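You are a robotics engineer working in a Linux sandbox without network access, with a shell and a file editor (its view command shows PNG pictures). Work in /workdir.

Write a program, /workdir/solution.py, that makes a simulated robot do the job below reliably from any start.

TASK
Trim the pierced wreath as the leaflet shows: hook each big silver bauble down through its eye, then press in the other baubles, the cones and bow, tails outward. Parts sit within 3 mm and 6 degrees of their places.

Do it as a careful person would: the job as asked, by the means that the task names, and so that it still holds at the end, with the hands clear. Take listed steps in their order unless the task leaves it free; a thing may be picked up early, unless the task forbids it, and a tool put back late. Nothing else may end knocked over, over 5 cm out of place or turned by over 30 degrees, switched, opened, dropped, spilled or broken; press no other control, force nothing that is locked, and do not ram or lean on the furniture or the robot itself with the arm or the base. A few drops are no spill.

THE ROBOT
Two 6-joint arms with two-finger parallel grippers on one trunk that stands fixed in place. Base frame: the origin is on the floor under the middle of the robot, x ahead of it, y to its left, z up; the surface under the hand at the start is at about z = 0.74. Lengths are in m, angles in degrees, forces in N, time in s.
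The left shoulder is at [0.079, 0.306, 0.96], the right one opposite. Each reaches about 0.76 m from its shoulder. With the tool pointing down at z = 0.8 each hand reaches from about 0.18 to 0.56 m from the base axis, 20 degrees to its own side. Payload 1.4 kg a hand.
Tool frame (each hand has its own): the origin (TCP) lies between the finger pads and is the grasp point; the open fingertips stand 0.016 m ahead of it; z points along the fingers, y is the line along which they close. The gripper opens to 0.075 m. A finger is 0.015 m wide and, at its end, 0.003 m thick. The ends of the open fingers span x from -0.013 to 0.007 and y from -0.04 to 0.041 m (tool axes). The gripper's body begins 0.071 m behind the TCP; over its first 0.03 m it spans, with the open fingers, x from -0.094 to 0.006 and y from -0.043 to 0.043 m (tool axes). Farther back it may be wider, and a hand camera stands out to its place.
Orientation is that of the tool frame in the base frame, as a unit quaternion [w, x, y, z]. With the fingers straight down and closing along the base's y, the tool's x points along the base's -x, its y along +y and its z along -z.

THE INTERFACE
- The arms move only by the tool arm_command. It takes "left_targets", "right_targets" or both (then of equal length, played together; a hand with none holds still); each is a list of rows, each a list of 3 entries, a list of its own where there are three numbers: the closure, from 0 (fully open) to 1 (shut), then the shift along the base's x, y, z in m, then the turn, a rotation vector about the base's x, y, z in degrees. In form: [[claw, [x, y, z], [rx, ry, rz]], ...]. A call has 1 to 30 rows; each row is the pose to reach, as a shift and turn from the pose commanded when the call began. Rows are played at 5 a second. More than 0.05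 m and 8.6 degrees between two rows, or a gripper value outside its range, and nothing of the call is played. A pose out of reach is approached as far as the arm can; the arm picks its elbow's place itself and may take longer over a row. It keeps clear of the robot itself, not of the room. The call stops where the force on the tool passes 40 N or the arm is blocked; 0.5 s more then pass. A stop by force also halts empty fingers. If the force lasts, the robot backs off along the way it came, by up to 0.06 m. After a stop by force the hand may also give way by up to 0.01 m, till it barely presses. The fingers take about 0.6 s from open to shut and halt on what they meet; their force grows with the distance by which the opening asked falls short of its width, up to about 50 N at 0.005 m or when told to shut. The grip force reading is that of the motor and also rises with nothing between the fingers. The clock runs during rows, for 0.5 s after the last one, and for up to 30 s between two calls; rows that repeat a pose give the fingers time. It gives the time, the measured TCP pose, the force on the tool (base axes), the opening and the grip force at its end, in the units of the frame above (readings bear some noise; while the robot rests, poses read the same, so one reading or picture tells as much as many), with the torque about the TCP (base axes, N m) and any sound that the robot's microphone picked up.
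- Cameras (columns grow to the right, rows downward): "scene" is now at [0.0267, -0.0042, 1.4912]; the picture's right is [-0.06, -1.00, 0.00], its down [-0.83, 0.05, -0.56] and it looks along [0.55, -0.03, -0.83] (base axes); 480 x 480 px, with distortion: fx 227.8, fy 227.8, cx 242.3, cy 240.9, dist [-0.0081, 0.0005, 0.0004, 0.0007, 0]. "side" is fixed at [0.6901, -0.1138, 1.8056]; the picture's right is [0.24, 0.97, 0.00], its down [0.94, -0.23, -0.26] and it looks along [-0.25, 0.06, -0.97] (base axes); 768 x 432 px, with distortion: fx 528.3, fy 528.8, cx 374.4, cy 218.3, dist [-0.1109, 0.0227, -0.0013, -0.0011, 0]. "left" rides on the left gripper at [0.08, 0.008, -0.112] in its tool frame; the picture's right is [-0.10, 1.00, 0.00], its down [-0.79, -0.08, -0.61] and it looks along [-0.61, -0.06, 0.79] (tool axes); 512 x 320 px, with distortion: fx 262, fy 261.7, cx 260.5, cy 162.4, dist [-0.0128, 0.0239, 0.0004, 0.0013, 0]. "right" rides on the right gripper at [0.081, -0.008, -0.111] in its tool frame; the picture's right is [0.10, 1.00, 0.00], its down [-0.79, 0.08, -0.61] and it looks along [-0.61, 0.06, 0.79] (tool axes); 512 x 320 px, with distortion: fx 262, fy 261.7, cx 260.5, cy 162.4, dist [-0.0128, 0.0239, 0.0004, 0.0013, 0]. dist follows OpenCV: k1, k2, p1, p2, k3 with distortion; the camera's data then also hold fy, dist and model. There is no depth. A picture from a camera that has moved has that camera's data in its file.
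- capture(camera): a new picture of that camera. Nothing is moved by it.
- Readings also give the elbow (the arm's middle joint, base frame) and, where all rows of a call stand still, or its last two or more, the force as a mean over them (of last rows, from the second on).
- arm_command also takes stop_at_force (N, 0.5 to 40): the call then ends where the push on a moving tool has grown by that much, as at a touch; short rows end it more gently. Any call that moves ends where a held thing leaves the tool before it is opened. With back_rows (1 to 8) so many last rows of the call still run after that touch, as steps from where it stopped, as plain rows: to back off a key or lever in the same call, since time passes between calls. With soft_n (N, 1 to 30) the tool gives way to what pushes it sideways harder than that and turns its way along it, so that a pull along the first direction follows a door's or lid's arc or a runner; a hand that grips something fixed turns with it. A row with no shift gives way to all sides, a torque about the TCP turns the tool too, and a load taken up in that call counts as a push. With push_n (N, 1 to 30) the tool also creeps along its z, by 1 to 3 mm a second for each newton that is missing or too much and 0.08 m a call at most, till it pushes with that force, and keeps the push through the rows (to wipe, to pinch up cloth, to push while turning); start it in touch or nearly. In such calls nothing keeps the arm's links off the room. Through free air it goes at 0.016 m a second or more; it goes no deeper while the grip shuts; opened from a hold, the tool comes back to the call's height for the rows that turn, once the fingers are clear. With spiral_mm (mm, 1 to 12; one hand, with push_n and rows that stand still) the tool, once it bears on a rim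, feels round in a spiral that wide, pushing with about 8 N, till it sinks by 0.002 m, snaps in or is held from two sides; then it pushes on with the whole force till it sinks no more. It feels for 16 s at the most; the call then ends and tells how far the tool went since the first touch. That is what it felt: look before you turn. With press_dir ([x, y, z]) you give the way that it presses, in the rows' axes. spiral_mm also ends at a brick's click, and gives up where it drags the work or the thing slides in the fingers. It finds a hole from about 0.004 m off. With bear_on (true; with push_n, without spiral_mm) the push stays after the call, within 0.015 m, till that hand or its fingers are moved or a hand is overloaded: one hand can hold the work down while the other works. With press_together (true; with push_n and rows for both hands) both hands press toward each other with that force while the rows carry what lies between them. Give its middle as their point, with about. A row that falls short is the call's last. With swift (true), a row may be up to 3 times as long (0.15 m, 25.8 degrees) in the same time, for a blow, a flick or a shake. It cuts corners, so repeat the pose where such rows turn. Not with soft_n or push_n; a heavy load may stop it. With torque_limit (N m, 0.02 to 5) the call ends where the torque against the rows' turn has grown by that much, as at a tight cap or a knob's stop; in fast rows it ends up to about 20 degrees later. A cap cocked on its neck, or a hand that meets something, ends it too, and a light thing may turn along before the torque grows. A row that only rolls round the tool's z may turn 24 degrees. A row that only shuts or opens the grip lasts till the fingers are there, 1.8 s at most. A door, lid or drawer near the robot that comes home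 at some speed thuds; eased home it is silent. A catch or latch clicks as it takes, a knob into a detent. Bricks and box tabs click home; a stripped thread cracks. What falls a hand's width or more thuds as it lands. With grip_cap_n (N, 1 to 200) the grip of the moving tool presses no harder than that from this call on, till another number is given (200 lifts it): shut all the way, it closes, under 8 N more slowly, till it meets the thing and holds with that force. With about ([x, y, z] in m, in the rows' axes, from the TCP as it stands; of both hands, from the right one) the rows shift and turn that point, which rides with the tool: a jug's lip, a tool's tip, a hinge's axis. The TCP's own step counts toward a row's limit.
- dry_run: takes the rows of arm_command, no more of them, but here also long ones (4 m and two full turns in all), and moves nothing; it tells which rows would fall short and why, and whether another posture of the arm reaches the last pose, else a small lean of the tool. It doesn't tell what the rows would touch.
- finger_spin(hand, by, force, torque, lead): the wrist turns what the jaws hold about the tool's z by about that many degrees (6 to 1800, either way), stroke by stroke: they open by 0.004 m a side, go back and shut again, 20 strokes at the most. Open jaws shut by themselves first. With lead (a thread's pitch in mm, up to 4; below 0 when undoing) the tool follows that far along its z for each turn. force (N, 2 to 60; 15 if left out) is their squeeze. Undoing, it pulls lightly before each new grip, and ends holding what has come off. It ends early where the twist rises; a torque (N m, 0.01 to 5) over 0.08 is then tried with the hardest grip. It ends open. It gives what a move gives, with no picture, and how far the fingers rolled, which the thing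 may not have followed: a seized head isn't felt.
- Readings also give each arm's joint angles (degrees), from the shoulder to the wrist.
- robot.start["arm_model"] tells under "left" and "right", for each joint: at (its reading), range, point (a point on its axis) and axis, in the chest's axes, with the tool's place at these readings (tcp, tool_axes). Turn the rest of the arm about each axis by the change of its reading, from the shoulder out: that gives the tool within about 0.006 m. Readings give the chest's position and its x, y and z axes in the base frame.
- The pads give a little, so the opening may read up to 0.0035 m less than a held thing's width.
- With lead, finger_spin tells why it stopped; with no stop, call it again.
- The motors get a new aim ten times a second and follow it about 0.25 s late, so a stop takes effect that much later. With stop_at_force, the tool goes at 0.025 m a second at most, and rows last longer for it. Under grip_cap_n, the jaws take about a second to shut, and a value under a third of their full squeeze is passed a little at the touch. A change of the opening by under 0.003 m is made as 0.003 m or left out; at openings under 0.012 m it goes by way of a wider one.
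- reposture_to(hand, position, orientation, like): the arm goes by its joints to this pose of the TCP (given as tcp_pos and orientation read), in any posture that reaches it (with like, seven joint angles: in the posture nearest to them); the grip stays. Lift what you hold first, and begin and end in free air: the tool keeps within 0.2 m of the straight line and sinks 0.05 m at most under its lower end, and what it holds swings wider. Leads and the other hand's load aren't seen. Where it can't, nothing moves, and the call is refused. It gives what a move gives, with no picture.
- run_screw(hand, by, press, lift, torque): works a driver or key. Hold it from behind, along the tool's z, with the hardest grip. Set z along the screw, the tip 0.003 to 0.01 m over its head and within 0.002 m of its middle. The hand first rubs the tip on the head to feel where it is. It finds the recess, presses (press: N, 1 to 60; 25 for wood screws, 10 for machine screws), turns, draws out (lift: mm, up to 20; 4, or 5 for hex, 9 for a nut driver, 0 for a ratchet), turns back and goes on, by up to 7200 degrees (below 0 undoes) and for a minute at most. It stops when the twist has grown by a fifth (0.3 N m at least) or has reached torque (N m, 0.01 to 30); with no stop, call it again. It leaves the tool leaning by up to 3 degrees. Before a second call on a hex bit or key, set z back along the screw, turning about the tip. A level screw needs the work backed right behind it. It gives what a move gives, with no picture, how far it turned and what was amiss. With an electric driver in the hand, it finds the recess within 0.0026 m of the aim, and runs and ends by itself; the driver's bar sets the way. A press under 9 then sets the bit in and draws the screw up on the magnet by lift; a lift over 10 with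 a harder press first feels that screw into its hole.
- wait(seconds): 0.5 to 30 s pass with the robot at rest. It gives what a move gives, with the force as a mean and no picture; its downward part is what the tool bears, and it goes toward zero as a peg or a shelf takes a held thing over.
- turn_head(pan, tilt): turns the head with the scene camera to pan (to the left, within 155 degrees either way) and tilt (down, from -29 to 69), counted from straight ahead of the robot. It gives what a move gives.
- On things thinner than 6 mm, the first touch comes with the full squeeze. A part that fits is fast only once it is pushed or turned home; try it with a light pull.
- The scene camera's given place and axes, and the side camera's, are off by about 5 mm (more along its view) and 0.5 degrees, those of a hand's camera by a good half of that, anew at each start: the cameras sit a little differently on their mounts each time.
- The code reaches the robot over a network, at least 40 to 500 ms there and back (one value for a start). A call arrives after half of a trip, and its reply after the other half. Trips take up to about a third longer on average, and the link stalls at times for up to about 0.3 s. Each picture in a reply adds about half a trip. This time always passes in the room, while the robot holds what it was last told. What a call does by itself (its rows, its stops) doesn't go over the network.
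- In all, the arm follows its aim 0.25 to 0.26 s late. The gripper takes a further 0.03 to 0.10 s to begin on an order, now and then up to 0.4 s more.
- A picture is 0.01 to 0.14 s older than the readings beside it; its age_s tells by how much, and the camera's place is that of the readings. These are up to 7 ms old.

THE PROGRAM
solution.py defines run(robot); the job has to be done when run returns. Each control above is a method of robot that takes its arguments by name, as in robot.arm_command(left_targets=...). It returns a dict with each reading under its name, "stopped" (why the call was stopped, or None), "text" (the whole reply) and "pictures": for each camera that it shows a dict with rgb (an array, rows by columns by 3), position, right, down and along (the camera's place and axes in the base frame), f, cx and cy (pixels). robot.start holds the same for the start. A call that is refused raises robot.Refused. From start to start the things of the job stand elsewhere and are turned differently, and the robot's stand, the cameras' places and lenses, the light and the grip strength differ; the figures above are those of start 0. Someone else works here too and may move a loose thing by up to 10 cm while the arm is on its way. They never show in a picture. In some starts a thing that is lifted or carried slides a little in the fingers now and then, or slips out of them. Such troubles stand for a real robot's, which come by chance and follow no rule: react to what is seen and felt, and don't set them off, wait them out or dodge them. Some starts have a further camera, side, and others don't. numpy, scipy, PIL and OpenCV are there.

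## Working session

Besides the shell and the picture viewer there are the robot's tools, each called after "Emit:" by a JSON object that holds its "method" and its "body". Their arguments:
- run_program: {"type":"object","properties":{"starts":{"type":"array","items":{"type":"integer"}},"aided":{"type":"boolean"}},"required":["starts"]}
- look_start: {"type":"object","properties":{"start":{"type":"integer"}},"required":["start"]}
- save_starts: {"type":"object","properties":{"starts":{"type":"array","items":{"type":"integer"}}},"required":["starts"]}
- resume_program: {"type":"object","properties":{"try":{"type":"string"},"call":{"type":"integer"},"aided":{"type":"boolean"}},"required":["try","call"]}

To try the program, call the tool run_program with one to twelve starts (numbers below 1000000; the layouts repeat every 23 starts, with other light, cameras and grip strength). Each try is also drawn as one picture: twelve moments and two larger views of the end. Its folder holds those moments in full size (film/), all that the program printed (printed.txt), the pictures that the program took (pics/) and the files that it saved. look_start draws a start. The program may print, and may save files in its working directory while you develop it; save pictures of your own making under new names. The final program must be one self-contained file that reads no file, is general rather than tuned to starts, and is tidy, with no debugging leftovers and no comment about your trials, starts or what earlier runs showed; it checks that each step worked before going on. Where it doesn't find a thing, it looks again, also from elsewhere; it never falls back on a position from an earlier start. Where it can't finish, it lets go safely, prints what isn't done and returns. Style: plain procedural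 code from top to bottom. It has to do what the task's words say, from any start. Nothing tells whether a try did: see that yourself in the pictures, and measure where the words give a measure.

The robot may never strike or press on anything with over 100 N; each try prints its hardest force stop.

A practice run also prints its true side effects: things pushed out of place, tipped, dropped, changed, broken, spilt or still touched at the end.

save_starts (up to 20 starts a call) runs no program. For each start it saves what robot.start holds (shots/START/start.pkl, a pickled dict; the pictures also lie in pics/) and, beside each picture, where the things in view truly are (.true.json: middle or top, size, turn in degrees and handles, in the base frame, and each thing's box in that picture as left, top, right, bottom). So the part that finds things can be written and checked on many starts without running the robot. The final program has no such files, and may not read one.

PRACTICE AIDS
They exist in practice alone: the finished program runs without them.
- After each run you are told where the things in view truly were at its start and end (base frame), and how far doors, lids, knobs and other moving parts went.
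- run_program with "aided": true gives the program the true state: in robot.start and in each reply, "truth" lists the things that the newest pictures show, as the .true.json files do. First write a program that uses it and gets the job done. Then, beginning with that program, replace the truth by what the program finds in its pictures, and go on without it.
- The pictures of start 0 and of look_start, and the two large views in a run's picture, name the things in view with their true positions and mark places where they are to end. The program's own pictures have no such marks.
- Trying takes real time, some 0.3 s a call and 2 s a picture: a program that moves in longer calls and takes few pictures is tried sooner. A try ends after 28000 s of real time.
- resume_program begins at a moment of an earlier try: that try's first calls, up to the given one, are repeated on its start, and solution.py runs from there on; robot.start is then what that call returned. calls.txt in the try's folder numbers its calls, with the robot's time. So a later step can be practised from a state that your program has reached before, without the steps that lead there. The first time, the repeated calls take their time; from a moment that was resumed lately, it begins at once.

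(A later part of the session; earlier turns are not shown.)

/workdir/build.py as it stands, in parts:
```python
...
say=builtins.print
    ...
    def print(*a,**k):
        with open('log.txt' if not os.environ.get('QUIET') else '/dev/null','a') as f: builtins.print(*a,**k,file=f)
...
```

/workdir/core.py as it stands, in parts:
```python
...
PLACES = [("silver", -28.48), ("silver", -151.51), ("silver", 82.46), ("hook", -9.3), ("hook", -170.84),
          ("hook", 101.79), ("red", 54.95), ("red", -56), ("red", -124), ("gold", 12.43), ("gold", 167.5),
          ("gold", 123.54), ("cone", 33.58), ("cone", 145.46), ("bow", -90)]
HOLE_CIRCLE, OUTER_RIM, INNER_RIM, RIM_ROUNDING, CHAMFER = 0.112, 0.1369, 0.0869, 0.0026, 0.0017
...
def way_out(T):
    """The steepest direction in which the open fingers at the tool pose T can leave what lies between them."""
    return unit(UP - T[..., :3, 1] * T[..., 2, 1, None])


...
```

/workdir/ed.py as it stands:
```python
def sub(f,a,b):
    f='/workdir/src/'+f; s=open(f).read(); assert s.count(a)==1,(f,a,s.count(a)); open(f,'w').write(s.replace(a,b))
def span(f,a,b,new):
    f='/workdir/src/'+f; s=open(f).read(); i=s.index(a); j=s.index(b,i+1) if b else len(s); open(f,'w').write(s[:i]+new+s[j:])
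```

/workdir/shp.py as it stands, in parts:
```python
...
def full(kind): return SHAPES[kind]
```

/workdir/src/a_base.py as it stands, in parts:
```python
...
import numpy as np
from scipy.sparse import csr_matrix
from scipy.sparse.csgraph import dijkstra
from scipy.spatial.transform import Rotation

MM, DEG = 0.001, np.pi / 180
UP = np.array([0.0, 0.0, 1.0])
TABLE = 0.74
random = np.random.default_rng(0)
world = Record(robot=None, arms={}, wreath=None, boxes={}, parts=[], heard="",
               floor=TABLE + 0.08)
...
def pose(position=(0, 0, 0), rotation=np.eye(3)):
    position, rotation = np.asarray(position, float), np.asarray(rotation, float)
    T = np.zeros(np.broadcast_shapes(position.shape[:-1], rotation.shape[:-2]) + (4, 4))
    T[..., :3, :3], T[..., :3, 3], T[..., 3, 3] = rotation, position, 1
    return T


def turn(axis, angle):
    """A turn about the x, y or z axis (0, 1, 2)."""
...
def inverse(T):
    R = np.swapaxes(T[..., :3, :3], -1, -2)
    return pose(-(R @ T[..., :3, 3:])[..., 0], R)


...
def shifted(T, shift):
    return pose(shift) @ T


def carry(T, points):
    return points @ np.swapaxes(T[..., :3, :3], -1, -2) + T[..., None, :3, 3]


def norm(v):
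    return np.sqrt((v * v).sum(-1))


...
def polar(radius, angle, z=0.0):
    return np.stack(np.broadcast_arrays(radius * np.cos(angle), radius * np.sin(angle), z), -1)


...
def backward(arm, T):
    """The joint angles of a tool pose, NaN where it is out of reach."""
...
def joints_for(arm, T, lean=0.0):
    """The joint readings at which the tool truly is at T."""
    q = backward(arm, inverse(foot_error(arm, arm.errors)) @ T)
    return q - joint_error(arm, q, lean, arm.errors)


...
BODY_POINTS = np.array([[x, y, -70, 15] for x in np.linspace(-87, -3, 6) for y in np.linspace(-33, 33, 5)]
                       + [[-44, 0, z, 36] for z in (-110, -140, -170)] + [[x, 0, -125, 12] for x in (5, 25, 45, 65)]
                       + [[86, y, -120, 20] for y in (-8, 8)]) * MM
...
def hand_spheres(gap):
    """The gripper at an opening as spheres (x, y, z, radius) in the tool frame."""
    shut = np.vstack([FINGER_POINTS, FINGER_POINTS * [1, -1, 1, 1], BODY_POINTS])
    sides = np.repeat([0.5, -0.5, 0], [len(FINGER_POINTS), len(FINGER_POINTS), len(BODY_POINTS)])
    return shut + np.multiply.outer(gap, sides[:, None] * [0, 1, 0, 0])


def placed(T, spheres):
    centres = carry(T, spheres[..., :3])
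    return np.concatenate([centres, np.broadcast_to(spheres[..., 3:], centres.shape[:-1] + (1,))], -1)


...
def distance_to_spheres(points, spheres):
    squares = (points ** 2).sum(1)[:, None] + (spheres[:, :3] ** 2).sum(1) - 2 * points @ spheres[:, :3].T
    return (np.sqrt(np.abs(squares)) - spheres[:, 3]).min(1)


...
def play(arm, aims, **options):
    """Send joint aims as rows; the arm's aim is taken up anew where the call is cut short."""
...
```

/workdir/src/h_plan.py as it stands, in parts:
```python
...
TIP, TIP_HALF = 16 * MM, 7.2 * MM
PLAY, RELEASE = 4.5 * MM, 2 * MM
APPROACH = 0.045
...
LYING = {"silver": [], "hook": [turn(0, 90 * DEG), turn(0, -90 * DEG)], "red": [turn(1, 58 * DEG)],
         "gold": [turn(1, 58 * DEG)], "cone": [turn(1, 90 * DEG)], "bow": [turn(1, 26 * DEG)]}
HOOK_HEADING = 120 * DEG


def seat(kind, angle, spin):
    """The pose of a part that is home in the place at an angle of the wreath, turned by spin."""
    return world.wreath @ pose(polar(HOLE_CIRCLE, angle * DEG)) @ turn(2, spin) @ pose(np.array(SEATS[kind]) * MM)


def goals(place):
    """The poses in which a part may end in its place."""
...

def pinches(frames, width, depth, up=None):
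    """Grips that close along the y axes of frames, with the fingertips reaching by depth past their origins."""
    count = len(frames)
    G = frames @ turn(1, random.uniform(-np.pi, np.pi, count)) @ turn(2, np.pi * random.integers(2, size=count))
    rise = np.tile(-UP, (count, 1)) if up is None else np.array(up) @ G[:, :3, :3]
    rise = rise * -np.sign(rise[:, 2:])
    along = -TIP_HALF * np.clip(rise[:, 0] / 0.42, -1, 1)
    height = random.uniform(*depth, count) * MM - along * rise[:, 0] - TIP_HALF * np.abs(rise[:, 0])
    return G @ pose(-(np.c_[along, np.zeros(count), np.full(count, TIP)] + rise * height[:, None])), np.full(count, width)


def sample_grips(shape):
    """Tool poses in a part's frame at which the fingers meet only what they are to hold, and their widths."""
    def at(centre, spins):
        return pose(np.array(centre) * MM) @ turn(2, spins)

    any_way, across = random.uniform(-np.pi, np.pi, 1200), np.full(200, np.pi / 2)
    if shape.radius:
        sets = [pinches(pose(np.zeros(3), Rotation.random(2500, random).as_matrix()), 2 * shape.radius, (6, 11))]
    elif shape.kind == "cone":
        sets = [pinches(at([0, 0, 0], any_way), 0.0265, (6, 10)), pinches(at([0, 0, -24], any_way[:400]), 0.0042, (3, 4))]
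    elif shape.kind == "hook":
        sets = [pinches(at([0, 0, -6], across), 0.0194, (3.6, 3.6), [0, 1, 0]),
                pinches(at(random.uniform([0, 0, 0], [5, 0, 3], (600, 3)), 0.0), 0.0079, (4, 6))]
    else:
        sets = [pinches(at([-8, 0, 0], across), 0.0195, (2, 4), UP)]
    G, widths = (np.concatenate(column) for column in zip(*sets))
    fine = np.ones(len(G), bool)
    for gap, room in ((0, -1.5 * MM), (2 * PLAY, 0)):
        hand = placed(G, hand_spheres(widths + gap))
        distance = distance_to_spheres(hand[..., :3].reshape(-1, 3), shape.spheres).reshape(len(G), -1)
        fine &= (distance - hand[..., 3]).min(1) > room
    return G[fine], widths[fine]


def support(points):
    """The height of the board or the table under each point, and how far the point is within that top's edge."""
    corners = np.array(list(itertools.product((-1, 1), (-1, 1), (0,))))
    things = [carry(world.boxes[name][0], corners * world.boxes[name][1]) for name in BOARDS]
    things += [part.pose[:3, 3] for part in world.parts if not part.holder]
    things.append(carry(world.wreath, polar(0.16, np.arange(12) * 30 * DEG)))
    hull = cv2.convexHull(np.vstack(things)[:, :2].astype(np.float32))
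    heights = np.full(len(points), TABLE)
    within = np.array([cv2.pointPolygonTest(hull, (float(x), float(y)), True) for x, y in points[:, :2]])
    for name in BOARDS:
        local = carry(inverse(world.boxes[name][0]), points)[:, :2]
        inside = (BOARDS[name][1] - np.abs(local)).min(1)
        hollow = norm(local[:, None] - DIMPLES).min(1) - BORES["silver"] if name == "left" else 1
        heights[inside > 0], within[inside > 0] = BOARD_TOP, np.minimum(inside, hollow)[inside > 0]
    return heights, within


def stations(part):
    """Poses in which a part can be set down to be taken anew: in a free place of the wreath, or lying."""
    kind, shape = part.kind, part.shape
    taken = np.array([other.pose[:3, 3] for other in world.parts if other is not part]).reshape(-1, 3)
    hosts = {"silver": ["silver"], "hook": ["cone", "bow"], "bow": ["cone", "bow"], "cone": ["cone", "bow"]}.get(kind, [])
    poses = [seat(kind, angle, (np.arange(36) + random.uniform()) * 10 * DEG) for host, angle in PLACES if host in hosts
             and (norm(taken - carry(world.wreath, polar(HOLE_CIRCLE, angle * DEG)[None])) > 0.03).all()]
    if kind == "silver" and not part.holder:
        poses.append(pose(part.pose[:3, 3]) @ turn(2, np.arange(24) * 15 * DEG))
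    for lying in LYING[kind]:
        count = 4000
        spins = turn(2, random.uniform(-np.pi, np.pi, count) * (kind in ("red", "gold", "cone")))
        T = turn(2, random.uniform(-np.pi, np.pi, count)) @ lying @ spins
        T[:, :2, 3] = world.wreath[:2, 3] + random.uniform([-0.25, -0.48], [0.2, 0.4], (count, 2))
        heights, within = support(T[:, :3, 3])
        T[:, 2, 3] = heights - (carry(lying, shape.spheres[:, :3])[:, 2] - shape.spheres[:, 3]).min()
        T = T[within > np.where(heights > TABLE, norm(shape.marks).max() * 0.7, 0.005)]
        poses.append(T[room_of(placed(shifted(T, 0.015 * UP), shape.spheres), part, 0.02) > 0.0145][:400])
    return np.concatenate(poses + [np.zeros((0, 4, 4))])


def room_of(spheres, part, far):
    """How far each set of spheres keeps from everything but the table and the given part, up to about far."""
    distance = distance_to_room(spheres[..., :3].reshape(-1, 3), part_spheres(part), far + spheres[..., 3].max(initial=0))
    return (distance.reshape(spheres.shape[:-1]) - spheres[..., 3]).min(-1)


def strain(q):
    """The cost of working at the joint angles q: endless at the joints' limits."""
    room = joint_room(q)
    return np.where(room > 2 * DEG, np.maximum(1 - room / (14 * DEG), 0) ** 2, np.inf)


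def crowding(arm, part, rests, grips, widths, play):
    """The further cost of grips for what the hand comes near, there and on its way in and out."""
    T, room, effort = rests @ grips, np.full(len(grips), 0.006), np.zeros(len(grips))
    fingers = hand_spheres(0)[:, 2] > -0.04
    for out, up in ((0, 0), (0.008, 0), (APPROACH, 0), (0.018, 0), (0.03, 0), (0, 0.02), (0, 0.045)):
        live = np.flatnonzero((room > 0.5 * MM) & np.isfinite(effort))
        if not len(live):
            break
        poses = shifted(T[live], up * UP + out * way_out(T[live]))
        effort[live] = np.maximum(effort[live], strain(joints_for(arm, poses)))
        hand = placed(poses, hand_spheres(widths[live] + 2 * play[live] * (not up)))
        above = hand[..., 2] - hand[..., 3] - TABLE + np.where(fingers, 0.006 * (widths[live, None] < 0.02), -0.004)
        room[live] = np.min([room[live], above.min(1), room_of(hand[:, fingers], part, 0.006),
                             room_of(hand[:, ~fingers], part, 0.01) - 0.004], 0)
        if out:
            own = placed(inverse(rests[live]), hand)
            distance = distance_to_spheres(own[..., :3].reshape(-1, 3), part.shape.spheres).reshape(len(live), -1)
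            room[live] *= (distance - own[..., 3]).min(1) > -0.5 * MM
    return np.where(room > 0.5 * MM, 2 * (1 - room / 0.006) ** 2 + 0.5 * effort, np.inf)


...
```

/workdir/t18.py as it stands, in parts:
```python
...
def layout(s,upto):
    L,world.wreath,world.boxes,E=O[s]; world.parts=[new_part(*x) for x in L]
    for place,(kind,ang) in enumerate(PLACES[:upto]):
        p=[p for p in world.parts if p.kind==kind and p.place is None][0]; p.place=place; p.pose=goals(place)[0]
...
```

View /workdir/v/a.png

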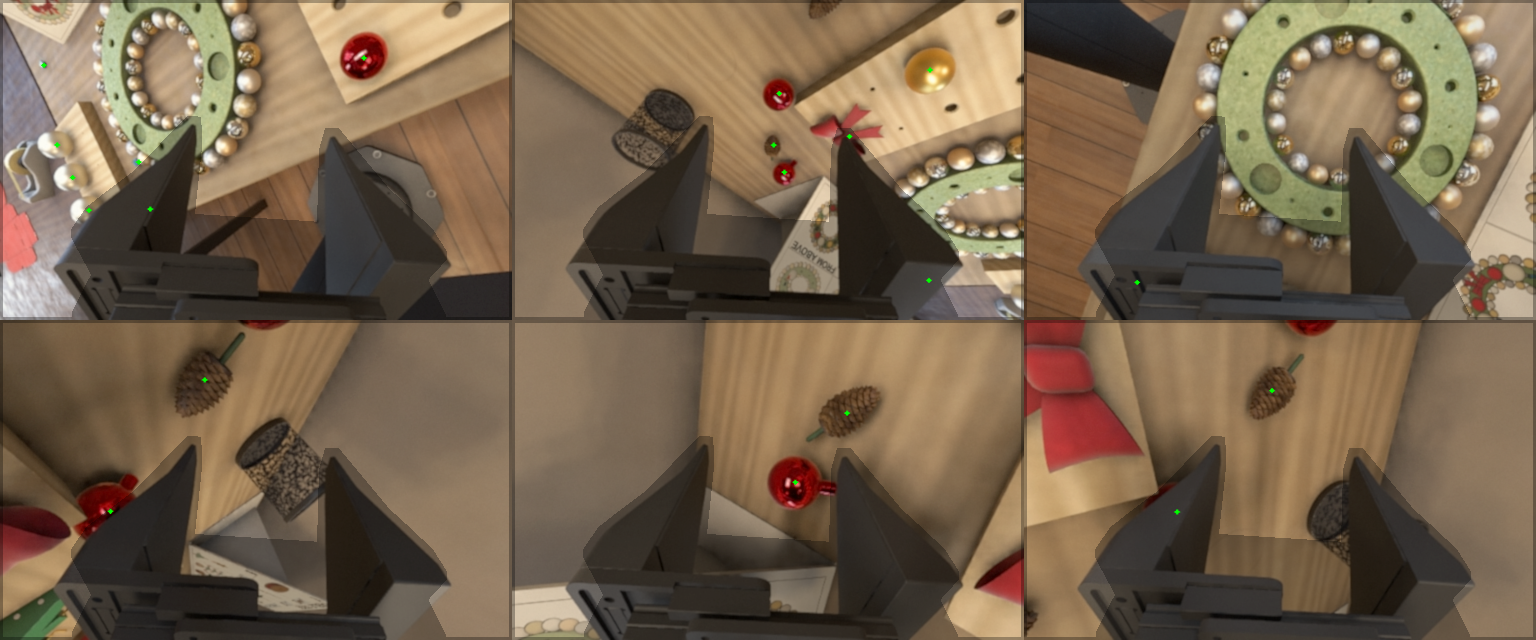

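```bash
cd /workdir && python3 - <<'E'
from ed import *
span('h_plan.py',"def sample_grips","def support",'''def sample_grips(shape):
    """Tool poses in a part's frame at which the fingers meet only what they are to hold, their widths and costs."""
    def at(count, centre, spins, other=None):
        centres = random.uniform(centre, centre if other is None else other, (count, 3))
        return pose(centres * MM) @ turn(2, random.uniform(*spins, count) * DEG)

    any_way, along, across = (-180, 180), (0, 0), (90, 90)
    if shape.radius:
        sets = [pinches(pose(np.zeros(3), Rotation.random(2500, random).as_matrix()), 2 * shape.radius, (6, 11))]
    elif shape.kind == "cone":
        sets = [pinches(at(2500, [0, 0, 0], any_way), 0.0265, (6, 10)),
                pinches(at(800, [0, 0, -25], any_way), 0.0042, (3, 4), cost=0.5)]
    elif shape.kind == "hook":
        flat = [0, 1, 0]
        sets = [pinches(at(700, [0, 0, -6], across), 0.0194, (3.6, 3.6), flat),
                pinches(at(500, [0, 0, 0], along, [4, 0, 2]), 0.0079, (4, 6)),
                pinches(at(400, [-2, 0, 0], along, [2, 0, 0]) @ turn(0, 90 * DEG), 0.0123, (0.5, 3), flat, 0.7),
                pinches(at(700, [-9, 0, -24], (55, 125), [-9, 0, -32]), 0.0014, (3.6, 3.6), flat, 1)]
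    else:
        sets = [pinches(at(500, [-8, 0, 0], across), 0.0195, (2, 4), UP)]
    G, widths, costs = (np.concatenate(column) for column in zip(*sets))
    fine = np.ones(len(G), bool)
    for gap, room in ((0, -1.5 * MM), (2 * PLAY, 0)):
        hand = placed(G, hand_spheres(widths + gap))
        distance = distance_to_spheres(hand[..., :3].reshape(-1, 3), shape.spheres).reshape(len(G), -1)
        fine &= (distance - hand[..., 3]).min(1) > room
    return Record(poses=G[fine], widths=widths[fine], costs=costs[fine])


''')
sub('h_plan.py',"def pinches(frames, width, depth, up=None):","def pinches(frames, width, depth, up=None, cost=0.0):")
sub('h_plan.py',"""    return G @ pose(-(np.c_[along, np.zeros(count), np.full(count, TIP)] + rise * height[:, None])), np.full(count, width)
""","""    height -= (width / 2 + PLAY + 3 * MM) * np.abs(rise[:, 1])
    G = G @ pose(-(np.c_[along, np.zeros(count), np.full(count, TIP)] + rise * height[:, None]))
    return G, np.full(count, width), np.full(count, cost)
""")
span('h_plan.py',"def stations(","def room_of",'''def stations(part):
    """Poses in which a part can be set down to be taken anew: in a free place of the wreath, or lying."""
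    kind, shape = part.kind, part.shape
    taken = np.array([other.pose[:3, 3] for other in world.parts if other is not part]).reshape(-1, 3)
    hosts = {"silver": ["silver"], "hook": ["cone", "bow"], "bow": ["cone", "bow"], "cone": ["cone", "bow"]}.get(kind, [])
    poses = [seat(kind, angle, (np.arange(24) + random.uniform()) * 15 * DEG) for host, angle in PLACES if host in hosts
             and (norm(taken - carry(world.wreath, polar(HOLE_CIRCLE, angle * DEG)[None])) > 0.03).all()]
    if kind == "silver" and not part.holder:
        poses.append(pose(part.pose[:3, 3]) @ turn(2, np.arange(24) * 15 * DEG))
    for lying in LYING[kind]:
        count = 6000
        spins = turn(2, random.uniform(-np.pi, np.pi, count) * (kind in ("red", "gold", "cone")))
        T = turn(2, random.uniform(-np.pi, np.pi, count)) @ lying @ spins
        T[:, :2, 3] = world.wreath[:2, 3] + random.uniform([-0.25, -0.48], [0.2, 0.4], (count, 2))
        heights, within = support(T[:, :3, 3])
        ends = support(carry(T, shape.marks[:1])[:, 0])
        T[:, 2, 3] = heights - (carry(lying, shape.spheres[:, :3])[:, 2] - shape.spheres[:, 3]).min()
        T = T[(within > 0.004 + shape.core * (heights > TABLE)) & (ends[0] == heights) & (ends[1] > 0)]
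        poses.append(T[room_of(placed(shifted(T, 0.015 * UP), shape.spheres), part, 0.02) > 0.0145][:500 // len(LYING[kind])])
    return np.concatenate(poses + [np.zeros((0, 4, 4))])


''')
span('h_plan.py',"def crowding(",None,'''def hand_room(hand, part, fingers, low):
    """How much room sets of the hand's spheres have; fingertips that reach low down may touch what the part lies on."""
    tips, body = hand[:, fingers] + np.multiply.outer(low, [0, 0, 0.006, 0])[:, None], hand[:, ~fingers] + [0, 0, 0, 0.004]
    return np.min([np.minimum((spheres[..., 2] - spheres[..., 3]).min(1) - TABLE, room_of(spheres, part, 0.006))
                   for spheres in (tips, body)], 0)


def lies_low(part, rests):
    return (part.kind == "hook") & (np.abs(rests[..., 2, 1]) > 0.9)


def crowding(arm, part, rests, grips, widths, play):
    """The further cost of grips for what the hand comes near, there and on its way in and out."""
    T, room, effort = rests @ grips, np.full(len(grips), 0.006), np.zeros(len(grips))
    for out, up in ((0, 0), (0.008, 0), (APPROACH, 0), (0.018, 0), (0.03, 0), (0, 0.02), (0, 0.045)):
        live = np.flatnonzero((room > 0.5 * MM) & np.isfinite(effort))
        if not len(live):
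            break
        poses = shifted(T[live], up * UP + out * way_out(T[live]))
        effort[live] = np.maximum(effort[live], strain(joints_for(arm, poses)))
        hand = placed(poses, hand_spheres(widths[live] + 2 * play[live] * (not up)))
        room[live] = np.minimum(room[live], hand_room(hand, part, hand_spheres(0)[:, 2] > -0.04, lies_low(part, rests[live])))
        if out:
            own = placed(inverse(rests[live]), hand)
            distance = distance_to_spheres(own[..., :3].reshape(-1, 3), part.shape.spheres).reshape(len(live), -1)
            room[live] *= (distance - own[..., 3]).min(1) > -0.5 * MM
    return np.where(room > 0.5 * MM, 2 * (1 - room / 0.006) ** 2 + 0.5 * effort, np.inf)


HAND_CORNERS = np.vstack([BODY_POINTS[[0, 4, 25, 29, -2, -1]], np.array([[-96, 20, -51, 3], [-96, -20, -51, 3],
                                                                         [-30, 0, -10, 0]]) * MM])


def reachable(part, rests, grips):
    """The arms, rests and grips that go together by a quick check, and the cost of each such set."""
    corners = placed(grips.poses, HAND_CORNERS)
    heights = np.einsum("ri,gci->rgc", rests[:, 2, :3], corners[..., :3]) + rests[:, 2, 3, None, None] - corners[..., 3]
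    r, g = np.nonzero((heights.min(2) > TABLE) & (rests[:, 2, :3] @ grips.poses[:, :3, 2].T < -0.4))
    tools = rests[r] @ grips.poses[g]
    costs = np.array([strain(backward(arm, tools) - arm.errors[:6]) for arm in world.arms.values()])
    some = np.flatnonzero(np.isfinite(costs).any(0))
    room = hand_room(placed(tools[some], HAND_CORNERS), part, HAND_CORNERS[:, 2] > -0.04, lies_low(part, rests[r[some]]))
    costs[:, some[room < 0.5 * MM]] = np.inf
    a, e = np.nonzero(np.isfinite(costs))
    return a, r[e], g[e], costs[a, e] + 1 + 0.6 * (1 + tools[e, 2, 2]) + grips.costs[g[e]] + random.uniform(0, 0.05, len(e))


def plan(part, place):
    """The cheapest chain of grips and resting poses that takes a part to its place.

    Resting poses and grips are the nodes of a graph; an edge joins them where an arm can take or put the part so.
    Only the edges of the most promising chains are checked for room. Gives the first grip and where it leads.
    """
    arms, ends, grips = list(world.arms.values()), goals(place), sample_grips(part.shape)
    rests = np.concatenate([ends, stations(part), part.pose[None]])
    if part.holder:
        rests = rests[:-1]
        grips.poses[0], grips.widths[0] = inverse(part.in_hand), part.width
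    edges = reachable(part, rests, grips)
    takes = [np.r_[column[edges[1] >= len(ends)]] for column in edges]
    sets = [(*takes, np.full(len(takes[0]), -1.0)), (*edges, np.zeros(len(edges[0])))]
    for lift, toll in LIFTS.get(part.kind, ()):
        upright = np.flatnonzero(rests[:len(rests) - 1, 2, 2] > 0.9)
        a, r, g, costs = reachable(part, shifted(rests[upright], lift * UP), grips)
        sets.append((a, upright[r], g, costs + toll * (1 + (upright[r] < len(ends))), np.full(len(a), lift)))
    a, r, g, costs, lifts = (np.concatenate(column) for column in zip(*sets))
    nodes, count = len(rests) + a * len(grips.poses) + g, len(rests) + 2 * len(grips.poses)
    start = len(rests) + (part.holder is arms[1]) * len(grips.poses) if part.holder else len(rests) - 1
    # Each edge is a node of its own, as one grip may put the part down from several heights.
    tails, heads, own = np.where(lifts < 0, r, nodes), np.where(lifts < 0, nodes, r), count + np.arange(len(costs))
    checked, outer = np.zeros(len(costs), bool), (tails == start) | (heads < len(ends))
    for rounds in range(120):
        behind, ahead = distances(tails, heads, costs, count, [start]), distances(heads, tails, costs, count, range(len(ends)))
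        through = behind[tails] + costs + ahead[heads]
        if ahead[start] > 100:
            break
        best = np.flatnonzero(through < ahead[start] + 1e-6)
        if checked[best].all():
            grip = start if part.holder else heads[best[tails[best] == start][0]]
            e = best[tails[best] == grip][0]
            print("  plan cost %.2f" % ahead[start], "rounds", rounds, "edges", len(costs), "legs", [("LR"[a[k]], round(grips.widths[g[k]] * 1e3), round(np.arccos(-(rests[r[k]] @ grips.poses[g[k]])[2, 2]) / DEG), round(lifts[k] * 1e3), round(costs[k], 1)) for k in best[np.argsort(behind[tails[best]])]])  #D
            return Record(arm=arms[a[e]], grip=grips.poses[g[e]], width=grips.widths[g[e]], rest=rests[r[e]], lift=lifts[e],
                          home=r[e] < len(ends), cost=ahead[start])
        batch = np.argsort(np.where(checked, np.inf, through - 0.7 * outer - 100 * (through < ahead[start] + 1e-6)))[:100]
        for i, arm in enumerate(arms):
            if len(own := batch[(a[batch] == i) & ~checked[batch]]):
                costs[own] += crowding(arm, part, shifted(rests[r[own]], np.maximum(lifts[own, None], 0) * UP),
                                       grips.poses[g[own]], grips.widths[g[own]], np.where(lifts[own] < 0, PLAY, RELEASE))
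        checked[batch] = True
    print("  no plan", rounds, "at start", np.isfinite(costs[tails == start]).sum(), (tails == start).sum(), "at goal", np.isfinite(costs[heads < len(ends)]).sum(), (heads < len(ends)).sum(), "grips", len(grips.poses), "edges", len(costs))  #D
    return None


def distances(tails, heads, costs, count, sources):
    """The cost of the cheapest way from the sources to each node of a graph, in eight steps at most."""
    distance = np.full(count, np.inf)
    distance[list(sources)] = 0
    for _ in range(8):
        np.minimum.at(distance, heads, distance[tails] + costs)
    return distance
''')
sub('h_plan.py','''    # Each edge is a node of its own, as one grip may put the part down from several heights.
    tails, heads, own = np.where(lifts < 0, r, nodes), np.where(lifts < 0, nodes, r), count + np.arange(len(costs))
''','''    tails, heads = np.where(lifts < 0, r, nodes), np.where(lifts < 0, nodes, r)
''')
sub('h_plan.py',"HOOK_HEADING = 120 * DEG\n","HOOK_HEADING = 120 * DEG\n# Heights over its seat at which a part may be let go, to be pressed home afterwards, and what that costs.\nLIFTS = {\"hook\": [(7 * MM, 0.3), (13 * MM, 0.6)], \"cone\": [(9 * MM, 0.5)]}\n")
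sub('a_base.py',"from scipy.sparse import csr_matrix\nfrom scipy.sparse.csgraph import dijkstra\n","")
E
python3 build.py; cat > t8.py <<'E'
from t18 import *
for s in map(int,sys.argv[1].split(',')):
    layout(s,0)
    for place,(kind,ang) in enumerate(PLACES):
        p=[p for p in world.parts if p.kind==kind and p.place is None][0]
        if len(sys.argv)<3 or kind in sys.argv[2]:
            t0=time.time(); say(s,place,kind,p.pose[:2,3],end=''); L=plan(p,place); say('\033[A' if 0 else '',end='')
            if '-t' in sys.argv: say('%.1fs'%(time.time()-t0))
        p.place=place; p.pose=goals(place)[0]
E
python3 t8.py 10,0 hook,cone -t | sed 's/np.float64//g'
```

```text
10 3 hook [0.54 0.15]Traceback (most recent call last):
  File "/workdir/t8.py", line 7, in <module>
    t0=time.time(); say(s,place,kind,p.pose[:2,3],end=''); L=plan(p,place); say('\033[A' if 0 else '',end='')
                                                             ~~~~^^^^^^^^^
  File "/workdir/core.py", line 1708, in plan
    arms, ends, grips = list(world.arms.values()), goals(place), sample_grips(part.shape)
                                                                 ~~~~~~~~~~~~^^^^^^^^^^^^
  File "/workdir/core.py", line 1592, in sample_grips
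    pinches(at(700, [-9, 0, -24], (55, 125), [-9, 0, -32]), 0.0014, (3.6, 3.6), flat, 1)]
            ~~^^^^^^^^^^^^^^^^^^^^^^^^^^^^^^^^^^^^^^^^^^^^
  File "/workdir/core.py", line 1578, in at
    centres = random.uniform(centre, centre if other is None else other, (count, 3))
  File "numpy/random/_generator.pyx", line 1112, in numpy.random._generator.Generator.uniform
  File "numpy/random/_common.pyx", line 619, in numpy.random._common.cont
  File "numpy/random/_common.pyx", line 524, in numpy.random._common.cont_broadcast_2
  File "numpy/random/_common.pyx", line 387, in numpy.random._common.check_array_constraint
ValueError: high - low < 0
```

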